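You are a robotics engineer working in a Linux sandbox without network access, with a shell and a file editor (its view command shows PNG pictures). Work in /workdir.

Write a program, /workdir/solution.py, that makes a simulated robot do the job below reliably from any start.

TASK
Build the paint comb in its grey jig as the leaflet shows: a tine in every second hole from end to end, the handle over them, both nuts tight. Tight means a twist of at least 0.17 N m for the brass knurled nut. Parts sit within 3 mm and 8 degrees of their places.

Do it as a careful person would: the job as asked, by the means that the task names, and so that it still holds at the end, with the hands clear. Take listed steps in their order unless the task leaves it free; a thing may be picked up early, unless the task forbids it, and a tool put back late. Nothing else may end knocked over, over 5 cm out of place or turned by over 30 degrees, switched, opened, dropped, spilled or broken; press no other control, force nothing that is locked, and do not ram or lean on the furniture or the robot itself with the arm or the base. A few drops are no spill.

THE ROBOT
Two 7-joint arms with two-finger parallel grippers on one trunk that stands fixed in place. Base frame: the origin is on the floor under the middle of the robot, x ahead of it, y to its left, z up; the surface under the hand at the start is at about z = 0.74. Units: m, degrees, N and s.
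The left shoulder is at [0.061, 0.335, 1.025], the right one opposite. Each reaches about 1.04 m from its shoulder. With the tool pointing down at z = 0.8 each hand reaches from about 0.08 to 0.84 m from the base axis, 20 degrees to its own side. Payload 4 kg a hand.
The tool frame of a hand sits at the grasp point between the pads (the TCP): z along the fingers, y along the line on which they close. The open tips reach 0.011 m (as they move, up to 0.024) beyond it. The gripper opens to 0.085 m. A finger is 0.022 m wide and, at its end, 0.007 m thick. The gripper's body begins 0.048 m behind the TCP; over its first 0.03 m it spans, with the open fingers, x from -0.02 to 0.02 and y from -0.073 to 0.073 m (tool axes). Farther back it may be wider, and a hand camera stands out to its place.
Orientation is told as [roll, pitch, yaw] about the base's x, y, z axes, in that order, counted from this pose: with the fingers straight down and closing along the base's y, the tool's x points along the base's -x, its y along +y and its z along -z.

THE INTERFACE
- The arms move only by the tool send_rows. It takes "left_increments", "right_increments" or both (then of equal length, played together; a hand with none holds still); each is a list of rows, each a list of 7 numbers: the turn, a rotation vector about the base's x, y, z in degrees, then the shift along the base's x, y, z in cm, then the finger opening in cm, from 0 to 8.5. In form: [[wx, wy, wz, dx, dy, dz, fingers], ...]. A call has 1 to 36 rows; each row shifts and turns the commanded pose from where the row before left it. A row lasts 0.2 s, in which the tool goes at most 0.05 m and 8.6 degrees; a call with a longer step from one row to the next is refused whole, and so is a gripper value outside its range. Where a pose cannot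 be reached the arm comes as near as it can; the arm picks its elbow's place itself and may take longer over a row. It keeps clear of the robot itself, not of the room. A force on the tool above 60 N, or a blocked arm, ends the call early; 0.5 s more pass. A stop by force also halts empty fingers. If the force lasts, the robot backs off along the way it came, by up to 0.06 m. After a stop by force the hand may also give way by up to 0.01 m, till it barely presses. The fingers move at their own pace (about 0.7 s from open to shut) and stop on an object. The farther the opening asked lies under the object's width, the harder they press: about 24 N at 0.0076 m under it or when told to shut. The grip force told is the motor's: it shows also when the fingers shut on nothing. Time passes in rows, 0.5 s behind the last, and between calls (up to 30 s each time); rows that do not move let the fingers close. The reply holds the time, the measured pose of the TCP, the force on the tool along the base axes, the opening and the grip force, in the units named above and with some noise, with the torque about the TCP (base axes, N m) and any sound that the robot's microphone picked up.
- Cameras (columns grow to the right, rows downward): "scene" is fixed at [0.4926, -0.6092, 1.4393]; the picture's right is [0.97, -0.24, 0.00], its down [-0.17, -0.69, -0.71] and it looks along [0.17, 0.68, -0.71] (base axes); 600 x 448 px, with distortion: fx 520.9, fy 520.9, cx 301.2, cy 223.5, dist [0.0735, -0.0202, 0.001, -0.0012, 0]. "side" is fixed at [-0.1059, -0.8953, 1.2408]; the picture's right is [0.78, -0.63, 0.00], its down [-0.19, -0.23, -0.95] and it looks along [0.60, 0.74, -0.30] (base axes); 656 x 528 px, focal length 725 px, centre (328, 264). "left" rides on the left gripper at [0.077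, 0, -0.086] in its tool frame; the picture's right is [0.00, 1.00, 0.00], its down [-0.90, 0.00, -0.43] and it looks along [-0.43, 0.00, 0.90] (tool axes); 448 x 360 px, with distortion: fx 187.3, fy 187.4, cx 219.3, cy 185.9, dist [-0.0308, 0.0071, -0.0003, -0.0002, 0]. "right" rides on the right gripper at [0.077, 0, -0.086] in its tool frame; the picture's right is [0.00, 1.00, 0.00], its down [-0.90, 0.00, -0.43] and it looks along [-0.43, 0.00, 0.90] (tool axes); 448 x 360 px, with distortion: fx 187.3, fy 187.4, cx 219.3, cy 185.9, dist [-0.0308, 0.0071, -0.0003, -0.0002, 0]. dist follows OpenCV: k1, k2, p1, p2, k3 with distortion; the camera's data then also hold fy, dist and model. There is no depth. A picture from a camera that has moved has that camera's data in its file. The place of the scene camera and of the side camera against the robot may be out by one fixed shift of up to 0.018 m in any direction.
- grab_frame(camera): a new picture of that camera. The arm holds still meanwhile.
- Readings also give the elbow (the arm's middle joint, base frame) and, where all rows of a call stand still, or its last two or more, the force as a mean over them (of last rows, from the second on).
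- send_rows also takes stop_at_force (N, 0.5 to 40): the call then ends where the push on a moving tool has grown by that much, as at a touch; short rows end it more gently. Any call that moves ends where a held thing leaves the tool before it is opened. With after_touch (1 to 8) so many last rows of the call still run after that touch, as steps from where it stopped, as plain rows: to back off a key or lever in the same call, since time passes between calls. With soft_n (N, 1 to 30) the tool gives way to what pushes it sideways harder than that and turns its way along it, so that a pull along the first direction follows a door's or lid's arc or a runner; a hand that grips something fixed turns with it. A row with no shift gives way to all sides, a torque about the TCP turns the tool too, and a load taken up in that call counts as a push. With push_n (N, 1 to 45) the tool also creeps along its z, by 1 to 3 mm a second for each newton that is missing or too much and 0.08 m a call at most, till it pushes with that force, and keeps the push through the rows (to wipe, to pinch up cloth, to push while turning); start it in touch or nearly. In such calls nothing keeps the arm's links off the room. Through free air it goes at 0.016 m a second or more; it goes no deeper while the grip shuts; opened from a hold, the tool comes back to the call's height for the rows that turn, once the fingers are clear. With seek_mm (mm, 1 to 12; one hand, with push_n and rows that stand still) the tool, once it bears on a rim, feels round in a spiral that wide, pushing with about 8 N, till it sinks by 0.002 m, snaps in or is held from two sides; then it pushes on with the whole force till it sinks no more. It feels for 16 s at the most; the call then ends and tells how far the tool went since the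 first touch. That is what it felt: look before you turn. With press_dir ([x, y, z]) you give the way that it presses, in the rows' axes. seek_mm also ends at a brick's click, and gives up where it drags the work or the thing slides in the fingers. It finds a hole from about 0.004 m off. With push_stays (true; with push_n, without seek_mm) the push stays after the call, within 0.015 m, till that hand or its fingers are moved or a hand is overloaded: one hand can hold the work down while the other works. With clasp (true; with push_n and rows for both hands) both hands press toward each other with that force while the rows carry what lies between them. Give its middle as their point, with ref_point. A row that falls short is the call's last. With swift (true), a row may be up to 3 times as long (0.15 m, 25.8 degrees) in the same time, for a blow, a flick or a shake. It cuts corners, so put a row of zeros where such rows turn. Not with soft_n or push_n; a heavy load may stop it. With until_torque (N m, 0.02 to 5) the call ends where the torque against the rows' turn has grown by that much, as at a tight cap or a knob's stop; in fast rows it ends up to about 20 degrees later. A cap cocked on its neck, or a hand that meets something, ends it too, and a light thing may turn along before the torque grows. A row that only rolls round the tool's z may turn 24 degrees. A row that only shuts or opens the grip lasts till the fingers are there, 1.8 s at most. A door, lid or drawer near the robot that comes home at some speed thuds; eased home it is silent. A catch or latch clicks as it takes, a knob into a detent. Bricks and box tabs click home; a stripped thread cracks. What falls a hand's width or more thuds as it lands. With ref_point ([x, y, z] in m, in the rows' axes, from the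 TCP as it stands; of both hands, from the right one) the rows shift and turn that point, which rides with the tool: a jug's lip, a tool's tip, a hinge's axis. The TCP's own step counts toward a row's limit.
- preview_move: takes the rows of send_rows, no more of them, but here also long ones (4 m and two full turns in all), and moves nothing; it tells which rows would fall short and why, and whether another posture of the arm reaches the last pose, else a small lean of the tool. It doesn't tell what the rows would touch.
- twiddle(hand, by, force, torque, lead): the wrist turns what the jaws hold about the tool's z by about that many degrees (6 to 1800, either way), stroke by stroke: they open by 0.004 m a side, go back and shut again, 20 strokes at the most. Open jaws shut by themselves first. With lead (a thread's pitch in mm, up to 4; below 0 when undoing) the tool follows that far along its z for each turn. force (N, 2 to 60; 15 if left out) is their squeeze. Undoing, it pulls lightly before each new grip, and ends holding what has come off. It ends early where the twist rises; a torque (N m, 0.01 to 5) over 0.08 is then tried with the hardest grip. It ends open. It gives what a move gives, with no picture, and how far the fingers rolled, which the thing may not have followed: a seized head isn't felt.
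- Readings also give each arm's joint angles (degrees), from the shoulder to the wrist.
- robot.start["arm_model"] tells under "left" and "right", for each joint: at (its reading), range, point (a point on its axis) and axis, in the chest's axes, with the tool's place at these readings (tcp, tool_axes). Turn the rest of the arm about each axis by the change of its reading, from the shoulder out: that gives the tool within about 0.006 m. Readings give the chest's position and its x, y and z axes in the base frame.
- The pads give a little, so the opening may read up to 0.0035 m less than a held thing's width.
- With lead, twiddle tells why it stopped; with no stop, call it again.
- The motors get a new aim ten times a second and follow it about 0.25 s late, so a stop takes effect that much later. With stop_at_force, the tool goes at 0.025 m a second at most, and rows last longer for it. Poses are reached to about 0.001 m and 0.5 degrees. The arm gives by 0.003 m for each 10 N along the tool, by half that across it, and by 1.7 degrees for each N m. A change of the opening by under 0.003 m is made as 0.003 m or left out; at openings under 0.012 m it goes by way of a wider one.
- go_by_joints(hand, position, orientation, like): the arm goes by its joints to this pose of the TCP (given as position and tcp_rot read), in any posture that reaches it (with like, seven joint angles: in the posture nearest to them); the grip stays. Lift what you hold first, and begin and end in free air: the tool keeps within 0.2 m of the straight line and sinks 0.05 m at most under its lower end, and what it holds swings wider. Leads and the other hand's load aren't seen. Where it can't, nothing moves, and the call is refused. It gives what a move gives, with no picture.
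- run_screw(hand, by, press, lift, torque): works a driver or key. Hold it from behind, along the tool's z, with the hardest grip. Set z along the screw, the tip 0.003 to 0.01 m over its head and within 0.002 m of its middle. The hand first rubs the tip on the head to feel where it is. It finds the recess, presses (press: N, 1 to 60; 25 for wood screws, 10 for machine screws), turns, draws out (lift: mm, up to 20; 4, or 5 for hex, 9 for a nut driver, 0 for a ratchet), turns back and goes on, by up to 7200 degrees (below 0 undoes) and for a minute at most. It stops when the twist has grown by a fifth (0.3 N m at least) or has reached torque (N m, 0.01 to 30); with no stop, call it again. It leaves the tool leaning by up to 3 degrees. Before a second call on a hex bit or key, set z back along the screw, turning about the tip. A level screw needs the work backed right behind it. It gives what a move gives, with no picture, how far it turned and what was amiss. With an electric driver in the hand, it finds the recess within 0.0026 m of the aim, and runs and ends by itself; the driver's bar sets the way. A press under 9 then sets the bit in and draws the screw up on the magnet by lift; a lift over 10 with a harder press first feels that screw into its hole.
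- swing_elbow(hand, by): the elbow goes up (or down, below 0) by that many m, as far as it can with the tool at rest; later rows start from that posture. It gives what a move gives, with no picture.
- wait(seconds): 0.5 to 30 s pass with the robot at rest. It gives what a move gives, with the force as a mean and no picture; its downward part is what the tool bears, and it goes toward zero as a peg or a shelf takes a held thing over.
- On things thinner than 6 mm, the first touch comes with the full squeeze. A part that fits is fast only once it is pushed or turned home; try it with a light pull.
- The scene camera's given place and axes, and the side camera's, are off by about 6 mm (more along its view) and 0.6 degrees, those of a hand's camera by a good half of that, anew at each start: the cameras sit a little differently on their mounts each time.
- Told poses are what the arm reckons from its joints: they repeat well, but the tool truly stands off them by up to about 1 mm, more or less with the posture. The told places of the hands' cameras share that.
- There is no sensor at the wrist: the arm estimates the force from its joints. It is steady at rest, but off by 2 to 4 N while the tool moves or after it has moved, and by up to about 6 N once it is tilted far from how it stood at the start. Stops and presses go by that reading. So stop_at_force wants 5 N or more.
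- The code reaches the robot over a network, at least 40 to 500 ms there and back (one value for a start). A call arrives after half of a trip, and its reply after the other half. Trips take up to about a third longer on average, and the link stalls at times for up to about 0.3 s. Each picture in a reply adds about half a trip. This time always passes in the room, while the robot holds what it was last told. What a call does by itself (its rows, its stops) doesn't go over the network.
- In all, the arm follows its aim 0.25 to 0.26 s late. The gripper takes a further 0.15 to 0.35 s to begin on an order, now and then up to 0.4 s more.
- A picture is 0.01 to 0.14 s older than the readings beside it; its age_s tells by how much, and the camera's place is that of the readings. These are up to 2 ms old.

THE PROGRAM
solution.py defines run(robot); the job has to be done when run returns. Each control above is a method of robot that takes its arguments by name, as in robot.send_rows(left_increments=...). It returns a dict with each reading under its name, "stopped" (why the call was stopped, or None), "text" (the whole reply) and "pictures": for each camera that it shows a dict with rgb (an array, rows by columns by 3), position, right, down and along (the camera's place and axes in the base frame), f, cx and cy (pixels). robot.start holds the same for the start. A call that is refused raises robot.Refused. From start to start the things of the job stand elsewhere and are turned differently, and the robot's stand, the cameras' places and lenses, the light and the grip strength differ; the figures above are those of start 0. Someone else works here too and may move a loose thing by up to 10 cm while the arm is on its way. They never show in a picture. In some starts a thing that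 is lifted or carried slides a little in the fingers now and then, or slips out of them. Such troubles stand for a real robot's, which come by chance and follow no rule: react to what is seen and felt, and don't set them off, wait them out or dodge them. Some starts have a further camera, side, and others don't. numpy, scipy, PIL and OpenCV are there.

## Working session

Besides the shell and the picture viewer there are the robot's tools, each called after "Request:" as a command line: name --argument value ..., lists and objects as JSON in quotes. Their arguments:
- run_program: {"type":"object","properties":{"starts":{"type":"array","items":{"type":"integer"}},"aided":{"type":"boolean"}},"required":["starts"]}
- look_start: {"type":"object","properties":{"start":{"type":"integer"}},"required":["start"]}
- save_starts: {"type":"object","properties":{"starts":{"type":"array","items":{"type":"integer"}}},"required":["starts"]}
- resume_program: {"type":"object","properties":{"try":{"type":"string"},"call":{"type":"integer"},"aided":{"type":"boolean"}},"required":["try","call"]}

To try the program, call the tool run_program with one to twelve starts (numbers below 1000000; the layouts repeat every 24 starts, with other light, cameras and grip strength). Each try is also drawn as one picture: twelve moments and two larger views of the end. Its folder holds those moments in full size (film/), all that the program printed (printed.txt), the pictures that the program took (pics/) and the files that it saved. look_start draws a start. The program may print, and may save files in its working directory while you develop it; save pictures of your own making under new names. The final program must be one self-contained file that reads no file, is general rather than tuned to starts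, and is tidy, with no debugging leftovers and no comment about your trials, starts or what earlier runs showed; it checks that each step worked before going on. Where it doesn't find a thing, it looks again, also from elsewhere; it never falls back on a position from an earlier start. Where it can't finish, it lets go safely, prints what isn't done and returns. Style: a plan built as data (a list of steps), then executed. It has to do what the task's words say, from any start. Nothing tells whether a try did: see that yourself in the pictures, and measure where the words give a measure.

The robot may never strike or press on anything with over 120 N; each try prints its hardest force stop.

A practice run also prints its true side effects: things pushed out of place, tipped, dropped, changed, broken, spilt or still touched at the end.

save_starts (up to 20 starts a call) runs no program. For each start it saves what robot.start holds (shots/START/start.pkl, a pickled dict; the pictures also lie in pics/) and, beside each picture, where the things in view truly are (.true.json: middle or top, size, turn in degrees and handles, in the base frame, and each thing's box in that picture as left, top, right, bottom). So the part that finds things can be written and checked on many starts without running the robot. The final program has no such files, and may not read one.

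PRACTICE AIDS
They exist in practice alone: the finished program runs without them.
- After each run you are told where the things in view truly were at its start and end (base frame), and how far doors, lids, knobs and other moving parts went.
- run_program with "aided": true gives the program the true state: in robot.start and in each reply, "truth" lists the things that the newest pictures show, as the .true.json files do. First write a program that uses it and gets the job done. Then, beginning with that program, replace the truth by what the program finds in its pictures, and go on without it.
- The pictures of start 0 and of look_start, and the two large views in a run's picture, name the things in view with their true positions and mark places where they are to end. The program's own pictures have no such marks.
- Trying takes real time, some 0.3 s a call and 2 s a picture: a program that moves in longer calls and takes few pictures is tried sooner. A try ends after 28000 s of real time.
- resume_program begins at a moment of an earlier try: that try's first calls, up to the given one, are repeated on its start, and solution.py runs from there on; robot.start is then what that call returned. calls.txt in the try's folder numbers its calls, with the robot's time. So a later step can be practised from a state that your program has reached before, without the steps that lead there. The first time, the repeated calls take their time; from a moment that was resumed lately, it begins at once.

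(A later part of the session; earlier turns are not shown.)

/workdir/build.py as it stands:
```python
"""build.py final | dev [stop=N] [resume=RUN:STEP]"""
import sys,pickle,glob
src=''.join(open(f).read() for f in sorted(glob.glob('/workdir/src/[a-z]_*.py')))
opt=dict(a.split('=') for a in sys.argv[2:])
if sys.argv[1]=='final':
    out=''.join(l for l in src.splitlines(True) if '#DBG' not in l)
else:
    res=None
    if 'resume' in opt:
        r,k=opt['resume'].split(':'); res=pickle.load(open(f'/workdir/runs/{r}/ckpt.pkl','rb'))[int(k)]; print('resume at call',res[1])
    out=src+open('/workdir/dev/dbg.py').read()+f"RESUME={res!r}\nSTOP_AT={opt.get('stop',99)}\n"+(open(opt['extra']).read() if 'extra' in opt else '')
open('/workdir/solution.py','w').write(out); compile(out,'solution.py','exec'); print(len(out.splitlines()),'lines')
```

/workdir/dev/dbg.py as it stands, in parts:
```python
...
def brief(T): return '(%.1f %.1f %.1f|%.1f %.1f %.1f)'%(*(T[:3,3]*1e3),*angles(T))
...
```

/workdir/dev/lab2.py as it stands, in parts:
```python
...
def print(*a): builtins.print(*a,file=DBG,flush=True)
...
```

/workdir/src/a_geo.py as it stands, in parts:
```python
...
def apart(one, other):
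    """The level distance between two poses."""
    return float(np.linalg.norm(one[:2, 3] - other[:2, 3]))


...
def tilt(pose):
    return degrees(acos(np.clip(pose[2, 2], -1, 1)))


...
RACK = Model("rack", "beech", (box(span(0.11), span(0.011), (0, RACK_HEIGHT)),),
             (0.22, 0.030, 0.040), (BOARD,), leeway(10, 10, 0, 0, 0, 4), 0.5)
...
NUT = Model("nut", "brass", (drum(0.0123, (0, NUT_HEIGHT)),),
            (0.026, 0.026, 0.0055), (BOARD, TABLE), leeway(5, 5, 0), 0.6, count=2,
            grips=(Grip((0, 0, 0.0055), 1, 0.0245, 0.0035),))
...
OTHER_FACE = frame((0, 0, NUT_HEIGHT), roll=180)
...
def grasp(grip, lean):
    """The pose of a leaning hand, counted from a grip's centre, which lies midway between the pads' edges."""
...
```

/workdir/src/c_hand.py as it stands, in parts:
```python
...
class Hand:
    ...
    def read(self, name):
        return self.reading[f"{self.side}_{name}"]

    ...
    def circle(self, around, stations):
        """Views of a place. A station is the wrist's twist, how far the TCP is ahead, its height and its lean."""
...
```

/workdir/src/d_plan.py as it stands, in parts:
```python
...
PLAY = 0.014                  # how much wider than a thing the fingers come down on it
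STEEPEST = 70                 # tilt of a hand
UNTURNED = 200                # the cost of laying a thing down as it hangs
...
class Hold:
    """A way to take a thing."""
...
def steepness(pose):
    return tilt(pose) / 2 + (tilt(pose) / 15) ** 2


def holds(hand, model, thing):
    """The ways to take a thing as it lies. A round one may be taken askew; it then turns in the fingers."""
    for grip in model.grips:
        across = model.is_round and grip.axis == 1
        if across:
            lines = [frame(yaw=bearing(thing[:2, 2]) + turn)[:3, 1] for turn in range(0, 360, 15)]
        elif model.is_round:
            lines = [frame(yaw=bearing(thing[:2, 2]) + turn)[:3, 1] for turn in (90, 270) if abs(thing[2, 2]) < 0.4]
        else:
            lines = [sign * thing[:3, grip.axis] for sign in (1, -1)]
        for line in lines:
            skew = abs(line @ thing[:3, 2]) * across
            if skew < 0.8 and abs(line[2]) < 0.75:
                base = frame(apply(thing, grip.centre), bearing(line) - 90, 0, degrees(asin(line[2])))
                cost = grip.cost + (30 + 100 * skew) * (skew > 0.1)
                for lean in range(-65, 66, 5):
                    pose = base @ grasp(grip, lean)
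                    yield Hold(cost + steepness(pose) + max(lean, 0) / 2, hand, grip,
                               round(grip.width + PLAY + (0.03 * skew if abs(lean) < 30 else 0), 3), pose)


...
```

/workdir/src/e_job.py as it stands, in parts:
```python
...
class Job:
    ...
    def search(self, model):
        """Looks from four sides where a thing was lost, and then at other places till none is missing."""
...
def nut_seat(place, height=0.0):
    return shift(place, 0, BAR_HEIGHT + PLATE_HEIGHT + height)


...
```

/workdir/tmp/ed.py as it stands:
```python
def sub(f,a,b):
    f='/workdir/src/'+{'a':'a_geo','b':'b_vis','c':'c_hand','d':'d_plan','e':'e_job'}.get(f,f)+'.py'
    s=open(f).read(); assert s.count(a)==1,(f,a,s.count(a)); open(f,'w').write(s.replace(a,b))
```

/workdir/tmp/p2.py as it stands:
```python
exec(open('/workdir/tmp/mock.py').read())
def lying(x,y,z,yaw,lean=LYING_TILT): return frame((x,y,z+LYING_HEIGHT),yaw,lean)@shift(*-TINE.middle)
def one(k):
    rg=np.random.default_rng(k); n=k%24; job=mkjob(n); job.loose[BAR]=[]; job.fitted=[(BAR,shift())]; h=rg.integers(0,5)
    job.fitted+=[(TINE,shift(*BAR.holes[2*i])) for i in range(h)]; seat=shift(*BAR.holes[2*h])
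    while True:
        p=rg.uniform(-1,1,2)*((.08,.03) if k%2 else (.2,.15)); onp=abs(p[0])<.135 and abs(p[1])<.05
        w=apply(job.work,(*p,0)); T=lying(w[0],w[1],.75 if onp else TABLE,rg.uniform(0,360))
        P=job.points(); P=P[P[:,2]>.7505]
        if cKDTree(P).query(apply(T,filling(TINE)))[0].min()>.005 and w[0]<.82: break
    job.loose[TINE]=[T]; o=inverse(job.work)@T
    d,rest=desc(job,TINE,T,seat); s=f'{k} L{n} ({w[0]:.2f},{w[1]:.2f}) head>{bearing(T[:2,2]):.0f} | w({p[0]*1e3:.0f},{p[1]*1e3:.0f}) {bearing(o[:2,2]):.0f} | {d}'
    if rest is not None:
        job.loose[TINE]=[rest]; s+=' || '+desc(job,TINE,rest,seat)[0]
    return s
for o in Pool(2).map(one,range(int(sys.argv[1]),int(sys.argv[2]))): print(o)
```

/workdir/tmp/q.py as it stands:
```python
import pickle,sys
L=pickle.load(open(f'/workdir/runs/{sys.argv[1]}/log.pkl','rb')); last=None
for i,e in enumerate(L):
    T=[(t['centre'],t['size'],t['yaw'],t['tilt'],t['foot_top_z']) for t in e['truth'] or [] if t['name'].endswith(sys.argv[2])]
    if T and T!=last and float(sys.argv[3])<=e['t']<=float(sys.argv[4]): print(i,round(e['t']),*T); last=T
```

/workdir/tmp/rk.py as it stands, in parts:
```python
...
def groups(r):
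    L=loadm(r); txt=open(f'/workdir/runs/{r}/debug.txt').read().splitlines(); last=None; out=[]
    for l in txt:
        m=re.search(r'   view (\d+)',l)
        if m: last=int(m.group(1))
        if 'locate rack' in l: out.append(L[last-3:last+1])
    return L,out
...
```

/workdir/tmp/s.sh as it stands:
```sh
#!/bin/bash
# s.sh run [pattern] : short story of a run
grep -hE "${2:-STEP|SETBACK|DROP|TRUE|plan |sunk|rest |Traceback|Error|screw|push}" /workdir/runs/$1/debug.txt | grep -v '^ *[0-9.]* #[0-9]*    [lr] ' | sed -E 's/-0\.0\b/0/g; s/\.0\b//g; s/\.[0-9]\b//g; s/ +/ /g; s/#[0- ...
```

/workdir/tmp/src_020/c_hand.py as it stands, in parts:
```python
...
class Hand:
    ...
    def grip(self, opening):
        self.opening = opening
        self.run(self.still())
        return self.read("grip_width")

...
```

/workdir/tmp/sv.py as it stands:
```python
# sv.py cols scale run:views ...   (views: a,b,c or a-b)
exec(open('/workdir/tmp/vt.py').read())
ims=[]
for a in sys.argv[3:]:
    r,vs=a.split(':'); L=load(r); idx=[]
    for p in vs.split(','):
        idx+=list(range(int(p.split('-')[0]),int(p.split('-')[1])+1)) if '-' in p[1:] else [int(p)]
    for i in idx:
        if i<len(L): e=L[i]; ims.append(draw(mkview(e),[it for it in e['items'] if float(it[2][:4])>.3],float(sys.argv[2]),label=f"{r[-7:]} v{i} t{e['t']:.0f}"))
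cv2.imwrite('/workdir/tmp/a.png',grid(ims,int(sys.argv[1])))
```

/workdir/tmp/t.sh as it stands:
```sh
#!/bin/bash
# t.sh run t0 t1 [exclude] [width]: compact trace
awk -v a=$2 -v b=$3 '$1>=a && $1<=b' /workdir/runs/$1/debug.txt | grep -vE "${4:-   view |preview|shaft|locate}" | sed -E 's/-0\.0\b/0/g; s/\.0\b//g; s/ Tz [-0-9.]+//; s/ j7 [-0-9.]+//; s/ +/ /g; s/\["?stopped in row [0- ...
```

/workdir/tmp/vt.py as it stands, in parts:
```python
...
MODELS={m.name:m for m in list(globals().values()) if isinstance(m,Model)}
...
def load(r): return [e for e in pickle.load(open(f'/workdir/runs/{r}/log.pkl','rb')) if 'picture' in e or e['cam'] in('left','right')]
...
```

```bash
cd /workdir; tmp/t.sh 022_start5 176 200; echo; tmp/t.sh 022_start5 227 262;  echo; tmp/t.sh 022_start21 2273 2295
```

```text
 176.6 #92 l 13 (592 144.2 890.5|-70.1 0.5 0.2) e[0 -0.8 0.5 -0.1 0.5 0.2] F [0 -0 -1] w 0.0851 0.1 
 176.6 #93 stock tine [(727.9 -106.1 799|0 0 0), (678.4 -105.5 799|0 0 0), (617.9 72.4 758.9|-88 80 0), (777.3 -106.3 799|0 0 0)] 
 176.6 #93 TRUE tine err [-0. -1. -0.] tilt 84 80 w (-51.8 1.2 -32.1|-74.5 80 0)
 176.6 #93 plan tine (617.9 72.4 758.9|-88 80 0) inf None
 176.6 #93 plan tine (617.9 72.4 758.9|-88 80 0) relay 182.5 (right, (619.2 36.2 776.6|-88 -10 0), (0, 0, -0.038))
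 182.8 #94 l 13 (409.8 479.6 1020.2|-37.4 0.6 0.2) e[-0.2 -0.4 0.2 0.1 0.6 0.2] F [0 -0 -0] w 0.0851 0 
 190 #95 r 32 (620.9 21 867.2|-88 -9.7 0) e[0.9 1 -1.8 0 0.3 0] F [-0 0 -1] w 0.0175 0.1 
 190 #96 sighted tine (617.9 72.4 758.9|-88 80 0) 0 off (0 0 0|0 0 0)
 192.1 #97 r 4 (619.6 30.6 809.5|-88 -9.7 0) e[0.6 0.6 -1.5 0 0.3 0] F [1 0 -1] w 0.0175 0.1 
 193.5 #98 r 3 (619.7 30.6 811.9|-88 -9.7 0) e[0.7 0.6 0.9 0 0.3 0] F [0 0 -1] w 0.0175 0.1 
 196.1 #99 r 9 (619.5 37.6 777.6|-88 -9.7 0) e[0.5 1.6 0.6 0 0.3 0] F [1 -0 -1] w 0.0175 0.1 6 
 196.1 #100 sighted tine (617.9 72.4 758.9|-88 80 0) 0 off (0 0 0|0 0 0)
 197.9 #101 r 2 (619.7 37.5 777.7|-88 -9.7 0) e[0.7 1.5 0.7 0 0.3 0] F [1 -0 -1] w 0.0175 0 
 199.3 #102 r 3 (620.5 36.3 777.9|-88 -9.7 0) e[1.5 0.3 0.9 0 0.3 0] F [1 1 -0] w 0.0175 0 

 227.2 #115 r 17 (410.4 -479.6 1020.1|37.5 -0.1 0.2) e[0.4 0.4 0.1 0 -0.1 0.2] F [0 0 -1] w 0.0847 0.1 
 227.2 #119 plan tine (629.9 70.7 755.3|-101.5 84.5 0) relay 164.8 (left, (637.5 89.2 772.4|63.5 -65 0), (0, 0, 0.0055))
 237.8 #120 l 36 (645.8 165.7 812.6|63.8 -65.1 0) e[0.8 0.7 -1.4 0.3 -0.1 0] F [-1 -2 -0] w 0.035 0 
 238.8 #121 l 1 (645.7 165.4 813.4|63.7 -65.1 0) e[0.7 0.4 -0.6 0.2 -0.1 0] F [-0 -1 -0] w 0.035 0 
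 238.8 #122 sighted tine (629.1 69.7 755.3|63.5 -84.3 -14.9) 1 off (-0.5 0.3 -1.2|0 0 0)
 240.9 #123 l 4 (645.6 116.6 786.2|63.8 -65.1 0) e[0.6 0.6 -0.8 0.3 -0.1 0] F [-1 -2 -0] w 0.035 0.1 
 243.5 #124 l 9 (638.2 88.8 771.1|63.7 -65.1 0) e[1.2 0.8 -0.9 0.2 -0.1 0] F [-1 -2 -0] w 0.035 0 6 
 243.5 #125 sighted tine (628.8 71.2 755.3|63.5 -84.3 -14.9) 1 off (0.5 0.9 1.1|0 0 0)
 245.4 #126 l 3 (637.1 90.8 771.1|63.7 -65.1 0) e[1.1 0.8 -0.9 0.2 -0.1 0] F [-0 -4 0] w 0.035 0.1 
 246.9 #127 l 3 (635.4 89.7 771.2|63.7 -65.1 0) e[-0.6 -0.3 -0.8 0.2 -0.1 0] F [-0 -1 -2] w 0.035 0 
 248.3 #128 l 1 (635.5 89.7 771.6|63.7 -65.2 -0.1) e[-0.5 -0.3 -0.4 0.2 -0.2 -0.1] F [-0 -1 -1] w 0.0125 21 
 249.3 #129 l 1 (636 91 778.9|63.9 -65.1 0.1) e[0 1 -1.1 0.4 -0.1 0.1] F [-0 -1 -1] w 0.0125 21.5 
 250.7 #130 l 3 (636.8 104.1 779.2|63.7 -65.1 0) e[-3.2 -57.9 -0.8 0.2 -0.1 0] F [-1 -1 -1] w 0.0274 0 10 
 250.7 #130 DROP tine row 0 (629.4 86 762.8|63.7 -84.2 -14.9)
 250.7 #130 SETBACK put a tine into hole 3 the tine slipped out of the fingers
 254.7 #131 l 16 (559.6 59.2 889.9|21.6 0 -0.2) e[-0.4 0.2 -0.1 0.1 0 -0.2] F [1 -0 -0] w 0.0851 0 
 258.6 #133 l 13 (656.3 16.1 889.8|111.6 0 -0.1) e[-0.7 0.1 -0.2 0.1 0 -0.1] F [-0 -0 0] w 0.0851 0.1 

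2273.5 #1243 l 13 (500.1 164 889.5|30.7 -0.1 -0.1) e[0.1 -1 -0.5 0.2 -0.1 -0.1] F [1 0 0] w 0.0851 0 
2273.5 #1244 stock tine [(563.7 202.8 746.3|100 84.5 0)] 
2273.5 #1244 TRUE tine err [ 3. 2. -1.] tilt 84 84 w (-46.5 -64.4 -45.2|-170 84.5 0)
2273.5 #1244 plan tine (563.7 202.8 746.3|100 84.5 0) inf None
2273.5 #1249 plan tine (563.7 202.8 746.3|100 84.5 0) relay 310 (left, (550.8 244.6 766.7|145 -40 0), (0, 0, -0.038))
2281.3 #1250 l 20 (495.3 283.1 845.1|145.1 -40.2 0.2) e[-0.7 0.1 -0.9 0.1 -0.2 0.2] F [2 -0 2] w 0.0389 0.1 
2281.3 #1251 sighted tine (563 203.1 746.3|145 82.2 -44.7) 0.88 off (0.6 0.2 0.5|0 0 0)
2283.2 #1252 l 4 (531.5 257.3 791.8|145 -40.2 0.2) e[-0.5 -0.7 -1.2 0 -0.2 0.2] F [2 0 1] w 0.0389 0.1 
2285.8 #1253 l 9 (549.7 244.7 766.2|145 -40.2 0.2) e[-0.3 -0.3 -0.8 0 -0.2 0.2] F [2 0 3] w 0.0389 0.1 6 
2285.8 #1254 sighted tine (562.6 203.3 746.3|145 82.2 -44.7) 0.83 off (0.3 0.1 0.2|0 0 0)
2287.7 #1255 l 1 (550.1 244.6 769.4|145 -40.5 0.1) e[0.1 -0.4 2.4 0 -0.5 0.1] F [1 0 5] w 0 24.4 
2289.6 #1256 l 1 (550.1 244.7 769.7|145 -40.5 0.1) e[0.1 -0.3 2.7 0 -0.5 0.1] F [1 0 2] w 0.0389 0.1 
2291.2 #1257 l 4 (522.8 262.9 803.6|145.1 -40.1 0.1) e[-1.2 -0.1 -1.4 0.1 -0.1 0.1] F [1 0 2] w 0.0389 0.1 
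2291.2 #1257 SETBACK put a tine into hole 9 the fingers did not shut on the tine
2294.8 #1258 l 13 (410.5 480.1 1020.3|176.7 -0.1 0.1) e[0.5 0.1 0.3 0.2 -0.1 0.1] F [2 0 1] w 0.0389 0 
```

```bash
cd /workdir; python - <<'E'
exec(open('tmp/ed.py').read())
sub('d','''                for lean in range(-65, 66, 5):
                    pose = base @ grasp(grip, lean)
                    yield Hold(cost + steepness(pose) + max(lean, 0) / 2, hand, grip,
                               round(grip.width + PLAY + (0.03 * skew if abs(lean) < 30 else 0), 3), pose)
''','''                for lean in range(-70, 66, 5):
                    pose = base @ grasp(grip, lean)
                    for play in (PLAY, PLAY / 2, PLAY * 2)[:3 if skew > 0.1 else 2]:
                        yield Hold(cost + steepness(pose) + max(lean, 0) / 2 + 500 * abs(play - PLAY), hand, grip,
                                   round(grip.width + play, 3), pose)
''')
sub('d','''STEEPEST = 70  ''','''STEEPEST = 71  ''')
E
time python tmp/p2.py 0 200 > tmp/p2.out; grep -c NONE tmp/p2.out; grep -c -- '-0.02\]' tmp/p2.out; grep -oE ' [0-9.]+s' tmp/p2.out | sort -k1 -n | tail -3;  grep -- '-0.02\]' tmp/p2.out | head -5 | cut -c1-200
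python - <<'E'
import re,cv2,numpy as np
im=np.full((520,1100,3),255,np.uint8); P=lambda x,y:(int(550+x*3.6),int(260-y*3.2))
cv2.rectangle(im,P(-135,50),P(135,-50),(200,200,200),1); cv2.rectangle(im,P(-110,14),P(110,-14),(0,150,220),1)
for s in(-1,1): cv2.rectangle(im,P(s*87.5,20.5),P(s*115.8,-20.5),(90,90,90),1)
for l in open('/workdir/tmp/p2.out'):
    m=re.search(r'w\((-?\d+),(-?\d+)\) (-?\d+) \|',l); x,y,a=map(int,m.groups()); c=(0,0,255) if 'NONE' in l else (255,0,0) if '-0.02]' in l else (0,170,0)
    cv2.circle(im,P(x,y),5,c,-1); cv2.line(im,P(x,y),P(x-20*np.cos(np.radians(a)),y-20*np.sin(np.radians(a))),c,1)
    if 'NONE' in l: cv2.putText(im,l.split()[0],P(x+2,y+2),0,.35,c,1)
cv2.imwrite('/workdir/tmp/a.png',im)
E
```

```text
51
16
19 L19 (0.61,0.13) head>-158 | w(68,-14) -68 | l[ 0.    0.   -0.02] -49/-10/0>19/0/0 REST(400.0 189.5 746.6|90.0 84.5 0.0) || l 115/-50/0>-59/35/0 p10
24 L0 (0.65,0.09) head>2 | w(-38,22) 92 | l[ 0.    0.   -0.02] -64/0/0>40/0/0 REST(400.0 60.5 746.6|-90.0 84.5 0.0) || l -52/-50/0>-79/35/0 p9
25 L1 (0.66,0.10) head>-99 | w(46,-23) -9 | l[ 0.    0.   -0.02] 10/-45/0>23/0/2 REST(400.0 139.5 746.6|90.0 84.5 0.0) p2 || l 121/-40/0>-86/44/0 p11
65 L17 (0.62,0.25) head>-98 | w(3,-8) -8 | l[ 0.    0.   -0.02] -1/-65/0>7/0/3 REST(400.0 239.5 746.6|90.0 84.5 0.0) p2 || l 108/-45/0>-56/40/0 p9
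68 L20 (0.73,0.06) head>45 | w(139,52) 135 | l[ 0.    0.   -0.02] -20/-10/0>23/0/0 REST(400.0 210.5 746.6|-90.0 84.5 0.0) || l -72/-45/0>-75/40/0 p9
real	0m38.071s
user	1m13.131s
sys	0m0.238s
```

View /workdir/tmp/a.png

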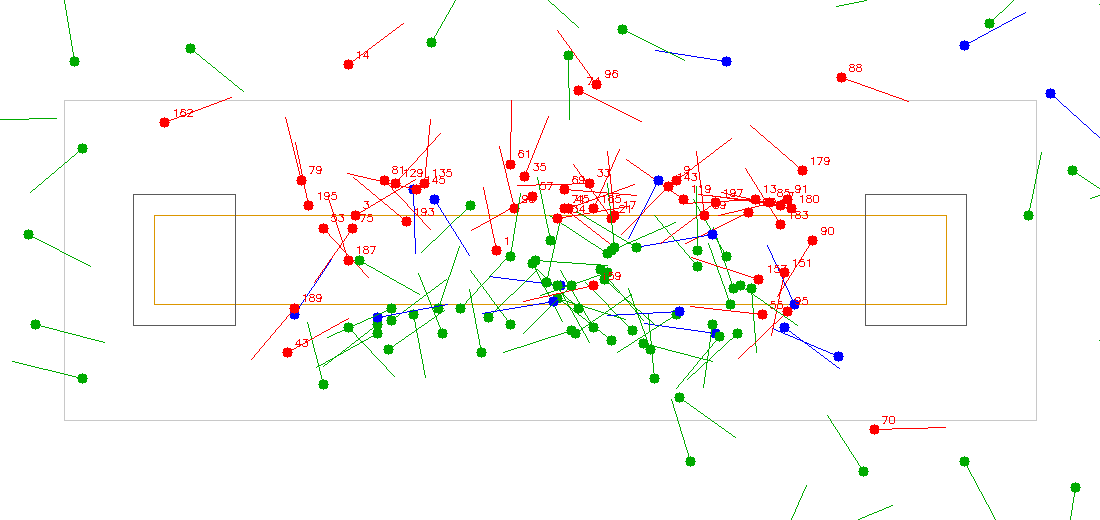

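```bash
cd /workdir; tmp/t.sh 022_start5 199 206; grep -nE "   view" runs/022_start5/debug.txt | awk '$2>185 && $2<200' | head; python tmp/q.py 022_start5 tine 170 225 | cut -c1-200 | head
```

```text
 199.3 #102 r 3 (620.5 36.3 777.9|-88 -9.7 0) e[1.5 0.3 0.9 0 0.3 0] F [1 1 -0] w 0.0175 0 
 200.7 #103 r 3 (617.8 36.3 778|-88 -9.7 0) e[-1.2 0.3 1 0 0.3 0] F [-0 0 -1] w 0.0175 0.1 
 202.3 #104 r 1 (618.4 36.4 780|-88 -9.7 0.2) e[0.4 0.4 3 0 0.3 0.2] F [-0 0 0] w 0 19 
 203.7 #105 r 1 (617.6 35.8 778.1|-88.1 -10.2 -0.1) e[-0.4 -0.2 1.1 -0.1 -0.2 -0.1] F [-0 0 0] w 0.0179 0.4 
 205.3 #106 r 4 (617.7 26.5 827.2|-88.1 -10.2 -0.1) e[-0.3 -0.5 1.2 -0.1 -0.2 -0.1] F [1 -0 -2] w 0.0179 0 
 205.3 #106 SETBACK put a tine into hole 3 the fingers did not shut on the tine
161: 190.0 #96    view 34
166: 196.1 #100    view 35
32 173 ([0.6, 0.082, 0.789], [0.013, 0.013, 0.059], -74.0, 0, [0.76, 0.819]) ([0.619, 0.055, 0.756], [0.013, 0.013, 0.059], -168.0, 84, [0.744, 0.767]) ([0.678, -0.105, 0.78], [0.013, 0.013, 0.059], -
36 209 ([0.6, 0.082, 0.789], [0.013, 0.013, 0.059], -74.0, 0, [0.76, 0.819]) ([0.626, 0.055, 0.755], [0.013, 0.013, 0.059], -9.0, 85, [0.745, 0.766]) ([0.678, -0.105, 0.78], [0.013, 0.013, 0.059], -90
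```

```bash
cd /workdir; cat > dev/fliplab.py <<'E'

# ---- flip lab: one nut is wrongly believed to be upside down
_cp=checkpoint
def checkpoint(job,number,name):
    ok=_cp(job,number,name)
    if ok and number==10:
        job.loose[NUT]=[p@OTHER_FACE for p in job.loose[NUT][:1]]+job.loose[NUT][1:]
        job.loose[NUT]=[p@OTHER_FACE if tilt(p)<90 and apart(p,job.work@nut_seat(-.094))<apart(job.loose[NUT][0],job.work@nut_seat(-.094)) else p for p in job.loose[NUT]]
    return ok
E
python build.py dev resume=021_start0:10 extra=dev/fliplab.py stop=13
```

```text
resume at call 176
1752 lines
```

Request:
resume_program --try "021_start0" --call 176 --aided true

```text
start 0: the program ran to its end; ended at 838 s after 294 calls; force stops 0; side effects: none; picture: runs/023_start0/film.png
truly, at the start (base frame, m): grey comb jig middle [0.628, 0.05, 0.77], turned -90.0 degrees; drilled comb bar middle [0.578, 0.228, 0.772], turned -173.0 degrees; green-headed tine middle [0.527, -0.183, 0.78], turned -94.0 degrees; green-headed tine middle [0.577, -0.187, 0.78], turned -94.0 degrees; green-headed tine middle [0.627, -0.191, 0.78], turned -94.0 degrees; green-headed tine middle [0.676, -0.195, 0.78], turned -94.0 degrees; green-headed tine middle [0.726, -0.199, 0.78], turned -94.0 degrees; teal comb handle middle [0.678, 0.375, 0.768], turned -156.0 degrees; brass knurled nut middle [0.57, -0.277, 0.754], turned -94.0 degrees; brass knurled nut middle [0.681, -0.244, 0.754], turned 54.0 degrees; comb tine board middle [0.623, -0.236, 0.769], turned -94.0 degrees; comb bar board middle [0.594, 0.316, 0.744], turned -88.0 degrees
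truly, at the end (base frame, m): grey comb jig middle [0.628, 0.05, 0.77], turned -90.0 degrees; drilled comb bar middle [0.629, 0.05, 0.815], turned 90.0 degrees; green-headed tine middle [0.629, 0.015, 0.789], turned -70.0 degrees; green-headed tine middle [0.628, 0.085, 0.789], turned -80.0 degrees; green-headed tine middle [0.629, 0.121, 0.789], turned -19.0 degrees; green-headed tine middle [0.628, 0.051, 0.789], turned -58.0 degrees; green-headed tine middle [0.629, -0.02, 0.789], turned 15.0 degrees; teal comb handle middle [0.629, 0.05, 0.83], turned 90.0 degrees; brass knurled nut middle [0.629, -0.044, 0.838], turned -77.0 degrees; brass knurled nut middle [0.629, 0.144, 0.832], turned -36.0 degrees; comb tine board middle [0.623, -0.235, 0.769], turned -94.0 degrees; comb leaflet middle [0.893, 0.05, 0.873], turned -90.0 degrees; comb bar board middle [0.594, 0.316, 0.744], turned -88.0 degrees
set the first nut on its stud: the fingers did not shut on the nut
set the first nut on its stud: the fingers did not shut on the nut
set the first nut on its stud: the nut was laid down for a better grip
set the first nut on its stud: the nut slipped out of the fingers
set the first nut on its stud: the nut was laid down for a better grip
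set the first nut on its stud: the nut did not go into its seat
set the first nut on its stud: the nut was laid down for a better grip
set the first nut on its stud: the nut was laid down for a better grip
The comb is built.
```

```bash
cd /workdir; tmp/s.sh 023_start0 "STEP|SETBACK|plan |sunk|rest |Traceback|Error|screw|stud \(|stock|sits|sighted" 170; tmp/t.sh 023_start0 280 315
```

```text
 0 STEP 10 set the first nut on its stud
 289 plan nut (680 -244 760|0 0 180) relay 145 (left, (673 -242 776|165 -40 0))
 295 sighted nut (680 -244 760|-15 0 180) 1 off (0 0 0|0 0 0)
 301 sighted nut (680 -245 760|-15 0 180) 1 off (-0 0 -0|0 0 0)
 303 !! the fingers did not shut on the nut
 323 stock nut [(569 -276 749|0 0 0), (680 -243 760|0 0 180)] 
 323 plan nut (680 -243 760|0 0 180) relay 147 (right, (681 -243 777|-165 15 0))
 329 sighted nut (680 -243 760|15 0 180) 0.93 off (0 0 0|0 0 0)
 336 sighted nut (680 -243 760|15 0 180) 1 off (-0 -0 0|0 0 0)
 338 !! the fingers did not shut on the nut
 353 stock nut [(569 -276 749|0 0 0), (680 -243 760|0 0 180)] 
 353 plan nut (680 -243 760|0 0 180) relay 148 (right, (681 -244 777|150 15 0))
 358 sighted nut (680 -243 760|-30 0 180) 0.89 off (0 -0 -0|0 0 0)
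 366 sighted nut (680 -243 760|-30 0 180) 0.93 off (-0 0 0|0 0 0)
 375 rest (400 44 755|90 85 180) (400 26 758|-90 -70 0)
 381 !! the nut was laid down for a better grip
 395 stock nut [(401 42 752|101 89 169), (569 -276 749|0 0 0)] 
 395 plan nut (401 42 752|101 89 169) relay 57 (right, (401 48 773|-89 0 0))
 401 sighted nut (401 42 752|90 89 -180) 0.77 off (0 -0 0|0 0 0)
 406 sighted nut (402 42 752|90 89 -180) 1 off (-0 0 0|0 0 0)
 422 stock nut [(420 41 752|-89 88 -1), (569 -276 749|0 0 0)] 
 427 plan nut (420 41 752|-89 88 -1) relay 56 (right, (420 47 774|-90 0 0))
 433 sighted nut (420 41 752|-90 88 0) 0.88 off (0 0 0|0 0 0)
 438 sighted nut (420 42 752|-90 88 0) 1 off (-0 0 0|0 0 0)
 444 rest (400 46 746|-90 30 0) (400 31 761|-90 -58 0)
 450 !! the nut was laid down for a better grip
 464 stock nut [(400 45 740|0 0 0), (569 -276 749|0 0 0)] 
 464 plan nut (400 45 740|0 0 0) 6 (left, (400 45 766|165 0 0))
 473 sighted nut (399 45 740|165 0 0) 0.93 off (0 0 0|0 0 0)
 477 sighted nut (399 45 740|165 0 0) 0.93 off (-0 0 0|0 0 0)
 483 stud (628 143 827|-90 0 0) 0.81 (0 -1 0|0 0 0)
 487 sunk nut -4
 491 rest (400 49 751|135 0 180) (399 49 765|135 0 0)
 500 !! the nut did not go into its seat
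 515 stock nut [(399 48 751|0 0 180), (569 -276 749|0 0 0)] 
 515 plan nut (399 48 751|0 0 180) relay 148 (left, (401 48 768|165 15 0))
 521 sighted nut (399 49 751|-15 0 180) 0.93 off (0 -0 -0|0 0 0)
 528 sighted nut (399 48 751|-15 0 180) 0 off (-0 0 0|0 0 0)
 536 rest (400 54 754|-90 85 180) (400 71 758|90 -70 0)
 543 !! the nut was laid down for a better grip
 559 stock nut [(400 54 752|-103 89 -165), (569 -276 749|0 0 0)] 
 559 plan nut (400 54 752|-103 89 -165) relay 59 (left, (400 49 773|90 0 0))
 567 sighted nut (399 55 752|-89 89 -180) 0.96 off (0 0 0|0 0 0)
 572 sighted nut (399 54 752|-89 89 -180) 1 off (-0 0 0|0 0 0)
 582 rest (398 47 747|-135 30 0) (387 36 761|-135 -60 0)
 588 !! the nut was laid down for a better grip
 601 stock nut [(398 46 740|0 0 0), (569 -276 749|0 0 0)] 
 601 plan nut (398 46 740|0 0 0) 2 (left, (398 46 766|165 0 0))
 607 sighted nut (397 46 740|165 0 0) 0.86 off (0 -0 0|0 0 0)
 611 sighted nut (398 46 740|165 0 0) 0.87 off (-0 0 0|0 0 0)
 617 stud (628 143 827|-90 0 0) 1 (0 -0 0|0 0 0)
 622 sunk nut 6
 628 sunk nut 6
 634 sunk nut -0
 649 sits nut (-0 0 -0|0 0 0) 0.94
 649 STEP 11 tighten the first nut
 649 screw left 0 280
 804 sits nut (0 -0 -0|0 0 0) 0.85
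 804 STEP 12 set the second nut on its stud
 804 plan nut (569 -276 749|0 0 0) 6 (right, (569 -276 775|-165 0 0))
 811 sighted nut (569 -276 749|-165 0 0) 1 off (-0 -0 0|0 0 0)
 815 sighted nut (569 -276 749|-165 0 0) 0.97 off (0 0 0|0 0 0)
 821 stud (628 -43 827|-89 0 0) 0.81 (-1 -0 0|0 0 0)
 826 sunk nut -0
 836 sits nut (-1 -0 0|0 0 0) 0.88
 289.2 #177 l 18 (408.2 479.6 1021|162.1 0.5 0.1) e[-1.8 -0.4 1 0.1 0.5 0.1] F [0 -0 -0] w 0.0853 0 
 289.2 #183 plan nut (680.6 -244.6 760|0 0 180) relay 145.4 (left, (673 -242.6 776.8|165 -40 0), (0, 0, 0.0055))
 295 #184 l 23 (613.7 -227.2 847.8|165 -39.9 -0.1) e[-1.3 -0.2 -0.2 0 0.1 -0.1] F [1 0 -0] w 0.038 0 
 295 #185 sighted nut (680 -244.8 760|-15 0 180) 1 off (0.4 0.4 0.3|0 0 0)
 296.6 #186 l 4 (649.7 -237.4 804.6|165 -39.9 -0.1) e[-1.3 -0.4 0.6 0 0.1 -0.1] F [2 0 -0] w 0.038 0 
 297.8 #187 l 3 (651.1 -237.6 804.8|165 -39.9 -0.1) e[0.1 -0.6 0.8 0 0.1 -0.1] F [1 0 -0] w 0.038 0.2 
 299.8 #188 l 9 (662.2 -241.5 791.2|164.9 -39.9 -0.2) e[-9.8 1.5 14.2 -0.1 0.1 -0.2] F [1 -0 0] w 0.0376 0 6 STOP
 301 #189 l 5 (663 -241.8 790.9|164.9 -39.9 -0.3) e[-9 1.2 13.9 -0.1 0.1 -0.3] F [1, 0.3, 1.2] w 0.038 0.1 6 STOP
 301 #190 sighted nut (680.1 -245.3 760|-15 0 180) 1 off (-0.1 0.4 -0.1|0 0 0)
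 302 #191 l 1 (662.5 -241.3 791.2|164.8 -39.9 -0.2) e[-0.5 0.7 0.2 -0.2 0.1 0.3] F [1 -0 1] w 0.0376 0.1 
 303.4 #192 l 4 (630.8 -232.1 827.5|164.9 -39.9 -0.1) e[-1.2 1.9 -1.5 -0.1 0.1 0.4] F [0.8, 0, -0.9] w 0.038 0.2 
 303.4 #192 SETBACK set the first nut on its stud the fingers did not shut on the nut
 308.8 #193 l 24 (410.7 479.9 1021.1|-127.6 0.3 -0.1) e[0.7 -0.1 1.1 -0.1 0.3 -0.1] F [-1, -0.04, -0.09] w 0.038 0.1 
 313 #194 r 18 (621.1 -198.9 889.6|-36.5 -0.3 0.1) e[1.1 1.1 -0.4 0 -0.3 0.1] F [0 -0 -0] w 0.0853 0 
```

```bash
cd /workdir; tmp/t.sh 023_start0 328 339;  tmp/t.sh 023_start0 476 488; tmp/t.sh 023_start0 606 640; grep -E "   view" runs/023_start0/debug.txt | awk '($1>482&&$1<484)||($1>616&&$1<618)||($1>820&&$1<822)||($1>300&&$1<302)||($1>335&&$1<337)'
```

```text
 329.7 #202 r 22 (679.6 -240.7 866.6|-165.1 14.7 0.1) e[1.6 0.3 -0.4 -0.1 -0.3 0.1] F [0 -0 0] w 0.0384 0 
 329.7 #203 sighted nut (680.1 -243.7 760|15 0 180) 0.93 off (0.2 0.1 0|0 0 0)
 331.2 #204 r 4 (688.9 -240.4 811|-165.1 14.7 0.2) e[1.9 0.6 0 -0.1 -0.3 0.2] F [0 -0 -0] w 0.0384 0.1 
 332.4 #205 r 3 (686.7 -240.8 811|-165.1 14.6 0.1) e[-0.3 0.2 0 -0.1 -0.4 0.1] F [0 -0 -0] w 0.0384 0.1 
 334.9 #206 r 9 (682.5 -242.8 785|-165.1 14.6 0.1) e[0.5 0.2 8 -0.1 -0.4 0.1] F [1 -1 0] w 0.0384 0.1 6 STOP
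 336 #207 r 2 (682.9 -242.4 785.2|-165 14.8 -0.1) e[0.9 0.6 8.2 0 -0.2 -0.1] F [1 -0 -0] w 0.0384 0 6 STOP
 336 #208 sighted nut (680.2 -243.5 760|15 0 180) 1 off (-0.1 -0.2 0|0 0 0)
 337 #209 r 1 (682.9 -242.5 785.2|-165 14.8 -0.1) e[-0.1 -0.5 0.2 0 -0.2 -0.1] F [1 -0 -0] w 0.0384 0.2 
 338.4 #210 r 4 (683.5 -240.6 833.9|-165 14.7 -0.1) e[-0.5 0.4 0.9 0 -0.3 -0.1] F [-0 0 -0] w 0.0384 0 
 338.4 #210 SETBACK set the first nut on its stud the fingers did not shut on the nut
 477.4 #290 l 9 (398.8 45.9 765.2|165.1 -0.3 -0.3) e[-0.2 -0.1 -0.8 0.1 -0.3 -0.3] F [0 -0 0] w 0.038 0.1 6 
 477.4 #291 sighted nut (399.1 45.2 740|165 0 0) 0.93 off (-0.1 0.3 0|0 0 0)
 478.8 #292 l 1 (398.9 45.9 765.5|165.1 -0.3 -0.3) e[-0.1 -0.1 -0.5 0.1 -0.3 -0.3] F [0 -0 0] w 0.0248 23.6 
 480.1 #293 l 3 (398.6 45.4 800.9|165 -0.3 -0.3) e[-0.4 -0.6 -0.1 0 -0.3 -0.3] F [-0 0 -1] w 0.0248 23.4 
 483.2 #294 l 12 (604.9 148.4 877.6|165 -0.9 -0.1) e[-0.1 -0.6 -0.4 0 -0.4 -0.1] F [-0 -0 -0] w 0.0248 22.9 
 483.2 #295 held nut (0 1.2 -0.1|0 0 0) 0.97 abs (-0.2 1.2 -25.6|0 0.3 0)
 483.2 #295 work (628.6 49.9 792|-90.4 0 0) 0.56 0.79 (-0.3 1.6 0|-0.4 0 0)
 483.2 #295 stud (628.1 143.5 827|-90.4 0 0) 0.81 (0.4 -1.1 0|0 0 0)
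 484.6 #296 l 3 (627.3 143.5 870.7|164.5 -0.9 -0.1) e[-0.7 -0.5 -0.3 0 -0.4 -0.1] F [-0 -0 -0] w 0.0248 23.1 
 484.6 #296 aim nut 0 off (0.1 0.2 12.2|-0.1 -0.6 -0.1)
 487.2 #297 l 10 (627.6 144.1 853.6|164.5 -1 -0.1) e[-0.4 0.1 1.6 0 -0.5 -0.1] F [-0 0 2] w 0.0244 22.6 8 
 487.2 #297 sunk nut -4.9
 607.7 #365 l 25 (397.4 46.3 869.2|165.1 0.1 -0.4) e[-0.6 -0.7 -0.8 0.1 0.1 -0.4] F [-0 -0 -1] w 0.0384 0 
 607.7 #366 sighted nut (397.9 46.9 740|165 0 0) 0.86 off (0.3 -0.2 0|0 0 0)
 609.3 #367 l 4 (397.3 46.4 799.8|165.1 0.1 -0.4) e[-0.7 -0.6 -1.2 0.1 0.1 -0.4] F [0 0 -0] w 0.0384 0.1 
 611.7 #368 l 9 (397.8 46.6 764.9|165 0.1 -0.4) e[-0.2 -0.4 -1.1 0 0.1 -0.4] F [-0 -0 0] w 0.0384 0.1 6 
 611.7 #369 sighted nut (398.2 46.3 740|165 0 0) 0.87 off (-0.4 0.6 0|0 0 0)
 613.1 #370 l 1 (397.6 46.8 764.8|165.1 0.1 -0.3) e[-0.4 -0.2 -1.2 0.1 0.1 -0.3] F [-0 -0 0] w 0.024 21.9 
 614.3 #371 l 3 (397.1 46.5 800|165.1 0.1 -0.3) e[-0.9 -0.5 -1 0.1 0.1 -0.3] F [-1 -0 -1] w 0.024 22.1 
 617.3 #372 l 12 (606 148 877|165.1 0.1 -0.4) e[0 -1 -1 0.1 0.1 -0.4] F [0 -1 -1] w 0.024 22.6 
 617.3 #373 held nut (0 0.9 0|0 0 0) 0.95 abs (-0.7 0.9 -24.7|0 -0.1 0)
 617.3 #373 work (628.5 49.8 792|-90.1 0 0) 0.66 0.86 (-0.6 0.3 0|-0.2 0 0)
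 617.3 #373 stud (628.1 143 827|-90.1 0 0) 1 (0.8 -0.5 0|0 0 0)
 618.7 #374 l 3 (626.6 142.5 869.7|165.1 0.1 -0.4) e[-0.4 -0.5 -1.3 0.1 0.1 -0.4] F [0 0 -1] w 0.024 21.9 
 618.7 #374 aim nut 0 off (0.6 0.6 11.9|0.2 0 -0.4)
 620.8 #375 l 10 (626.8 142.4 863.8|165.1 0.1 -0.3) e[-0.2 -0.6 11.8 0.1 0.1 -0.3] F [-0 -0 0] w 0.024 22.3 8 STOP
 622.3 #376 l 7 (626.9 142.3 863.8|165.1 0.1 -0.3) e[-0.1 -0.7 11.8 0.1 0.1 -0.3] F [-0 -0 0] w 0.024 21.3 8 STOP
 622.3 #376 sunk nut 6
 623.1 #377 l 1 (626.8 142.5 868.3|165.1 0.1 -0.3) e[-0.2 0.5 0.3 0.1 0.1 0.2] F [0.4, -0.7, -1] w 0.024 22.2 
 624.3 #378 l 3 (628.4 143.8 867.7|165 0.1 0.5) e[-0.6 0.8 -0.3 0 0.1 0.5] F [0 -1 -0] w 0.024 22.1 
 625.5 #379 l 3 (629 142.6 867.6|165 0.1 0.5) e[0 -0.4 -0.4 0 0.1 0.5] F [-0 -1 -0] w 0.024 21.7 
 625.5 #379 aim nut 1 off (-1.7 0.3 9.8|0.1 0 0.5)
 627.2 #380 l 8 (629.2 142.4 863.8|165 0.1 0.4) e[0.2 -0.6 11.8 0 0.1 0.4] F [-0 0 0] w 0.024 22.7 8 STOP
 628.8 #381 l 7 (629.3 142.4 863.8|165 0.1 0.4) e[0.3 -0.6 11.8 0 0.1 0.4] F [-0 0 0] w 0.024 21.8 8 STOP
 628.8 #381 sunk nut 6
 629.6 #382 l 1 (628.9 142.5 868|165 0 0.4) e[-0.1 0.5 0 0 0 -0.1] F [0 -0 -1] w 0.024 21.3 
 630.8 #383 l 3 (625.9 144.5 868|165 0 -0.1) e[-0.1 0.5 0 0 0 -0.1] F [-0 -0 -0] w 0.024 22 
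 630.8 #383 aim nut 2 off (1.8 -1 10.2|0.1 -0.1 -0.1)
 633.3 #384 l 8 (626 144.3 857.7|165.1 -0.1 -0.4) e[0 0.3 5.7 0.1 -0.1 -0.4] F [-0 -0 -0] w 0.024 22 8 STOP
 634.7 #385 l 3 (626.1 144.4 857.7|165 -0.2 0) e[0.1 0.4 5.7 0 -0.2 0] F [-0 -0 -0] w 0.024 22.1 8 STOP
 634.7 #385 sunk nut -0.1
 635.5 #386 l 1 (625.6 144.6 857.9|165 -0.3 -0.1) e[-0.4 0.6 -1.1 0 -0.3 -0.1] F [0.7, -1, -2.4] w 0.024 22.4 
 636.7 #387 l 1 (625.9 144.3 858.3|165.1 -0.1 0) e[-0.1 0.3 -0.7 0.1 -0.1 0] F [-0 -0 -0] w 0.0324 0 
 637.8 #388 l 2 (625.3 144.3 888.9|165.1 -0.2 0) e[-0.7 0.3 -0.1 0.1 -0.2 0] F [-0 -0 -0] w 0.0324 0.1 
 639 #389 l 3 (627.9 143.2 899.8|165.1 -0.1 0) e[-0.1 0.2 -0.2 0.1 -0.1 0] F [-0 -0 -1] w 0.0324 0 
 639 #390 work (626.5 49.1 792|-89.9 0 0) 0.8 0.84 (-0.2 -1.5 0|0.1 0 0)
 301.0 #190    view 1
 336.0 #208    view 7
 483.2 #295    view 32
 617.3 #373    view 52
 821.0 #457    view 72
```

```bash
cd /workdir; cat > tmp/hy.py <<'E'
import re,glob,sys
for f in sorted(sum((glob.glob('/workdir/runs/'+g+'/debug.txt') for g in sys.argv[1].split(',')),[])):
    out=[]; side='?'; held=None
    for l in open(f):
        m=re.match(r'\s*[\d.]+ #\d+\s+([lr]) \d+ \(',l)
        if m: side=m.group(1)
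        m=re.search(r'held (tine|nut) \((\S+) (\S+) (\S+)\|.*?\) ([\d.]+) abs',l)
        if m: held=m.groups()
        m=re.search(r'aim (tine|nut) (\d+) off \((\S+) (\S+) ',l)
        if m: aim=m.groups()
        m=re.search(r'sunk (tine|nut) (\S+)',l)
        if m and float(m.group(2))<(24 if m.group(1)=='tine' else 3): out.append(f"{side}{held[0][0]} y{held[2]} z{held[3]} q{held[4][1:] or 1}"+(f" #{aim[1]}({aim[2]},{aim[3]})" if aim[1]!='0' else ''))
    print(f.split('/')[-2],' | '.join(out))
E
python tmp/hy.py '021*,022*,023*'
```

```text
021_start0 rt y0.3 z-0.3 q.83 | rt y0.1 z-1.4 q.77 | rt y0.0 z-0.7 q.77 | rt y0.2 z0.1 q.77 | rt y-0.2 z-0.3 q.87 | rn y-0.0 z4.8 q.85 | ln y0.5 z-0.3 q.91 | rn y0.1 z0.0 q.85
021_start4 lt y-0.2 z-1.7 q.91 | lt y0.0 z0.4 q.3 | rt y0.0 z0.5 q.73 | rt y-0.1 z0.6 q.73 | rt y-0.2 z0.7 q.78 | rn y0.4 z-0.2 q.0 | rn y0.6 z-0.8 q.77
022_start12 lt y-0.3 z-0.6 q.87 | rt y-0.1 z-1.1 q.73 | rt y-0.2 z0.9 q.67 | lt y0.0 z1.1 q.3 | rt y0.1 z-0.0 q.77 | ln y-0.0 z0.9 q.0
022_start18 lt y0.2 z-0.2 q.38 #2(2.2,0.5) | rt y0.3 z-0.7 q.62 | rt y0.0 z0.2 q.71 | ln y0.2 z0.6 q.0 | ln y0.3 z0.5 q.77 | ln y0.1 z0.3 q.96 | ln y0.0 z-0.3 q.0 | ln y0.1 z-0.2 q.0 | ln y0.1 z-0.1 q.0 | ln y0.1 z-0.1 q.0
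022_start2 lt y-0.2 z-3.1 q.39 | lt y-0.5 z-1.0 q.8 #2(1.6,0.2)
022_start21 lt y-0.6 z0.8 q.87 | lt y-0.4 z0.6 q.8 | rt y0.4 z-0.3 q.87
022_start5 lt y0.2 z0.4 q.71 | rt y-0.0 z-0.6 q.62
022_start9 lt y0.1 z-0.4 q.77 | lt y0.1 z0.0 q.86 #1(-1.1,-0.3) | ln y0.1 z-1.4 q.95 | ln y-0.2 z0.2 q.0 | ln y-0.3 z0.4 q.95 | ln y-0.2 z-0.2 q.97
023_start0 ln y1.2 z-0.1 q.97 | ln y0.9 z0.0 q.95 #2(1.8,-1.0) | rn y0.3 z-0.0 q.88
```

```bash
cd /workdir; cat > tmp/ck.py <<'E'
exec(open('/workdir/tmp/base.py').read())
import base64,io
class U(pickle.Unpickler):
    def persistent_load(s,p): return MODELS[p[1]]
for r in sys.argv[1:]:
    ck=pickle.load(open(f'/workdir/runs/{r}/ckpt.pkl','rb')); st=U(io.BytesIO(base64.b64decode(ck[min(k for k in ck if k>=3)][2]))).load()
    print(r,{m.name:[brief(p) for p in v] for m,v in st['job']['loose'].items() if m in(RACK,NUT)})
E
python tmp/ck.py 021_start0 022_start9 022_start12; python tmp/sv.py 3 1 023_start0:1,7,32,52,72,16
```

```text
021_start0 {'rack': [], 'nut': ['(569.9 -277.3 749.0|0.0 0.0 0.0)', '(680.6 -244.6 749.0|0.0 0.0 0.0)']}
022_start9 {'rack': ['(678.6 -5.3 749.0|179.7 0.0 0.0)'], 'nut': ['(728.5 -95.7 749.0|0.0 0.0 0.0)', '(631.3 -77.2 749.0|0.0 0.0 0.0)']}
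022_start12 {'rack': ['(627.6 -154.1 749.0|-179.7 0.0 0.0)'], 'nut': ['(671.5 -117.6 749.0|0.0 0.0 0.0)', '(583.6 -117.4 749.0|0.0 0.0 0.0)']}
```

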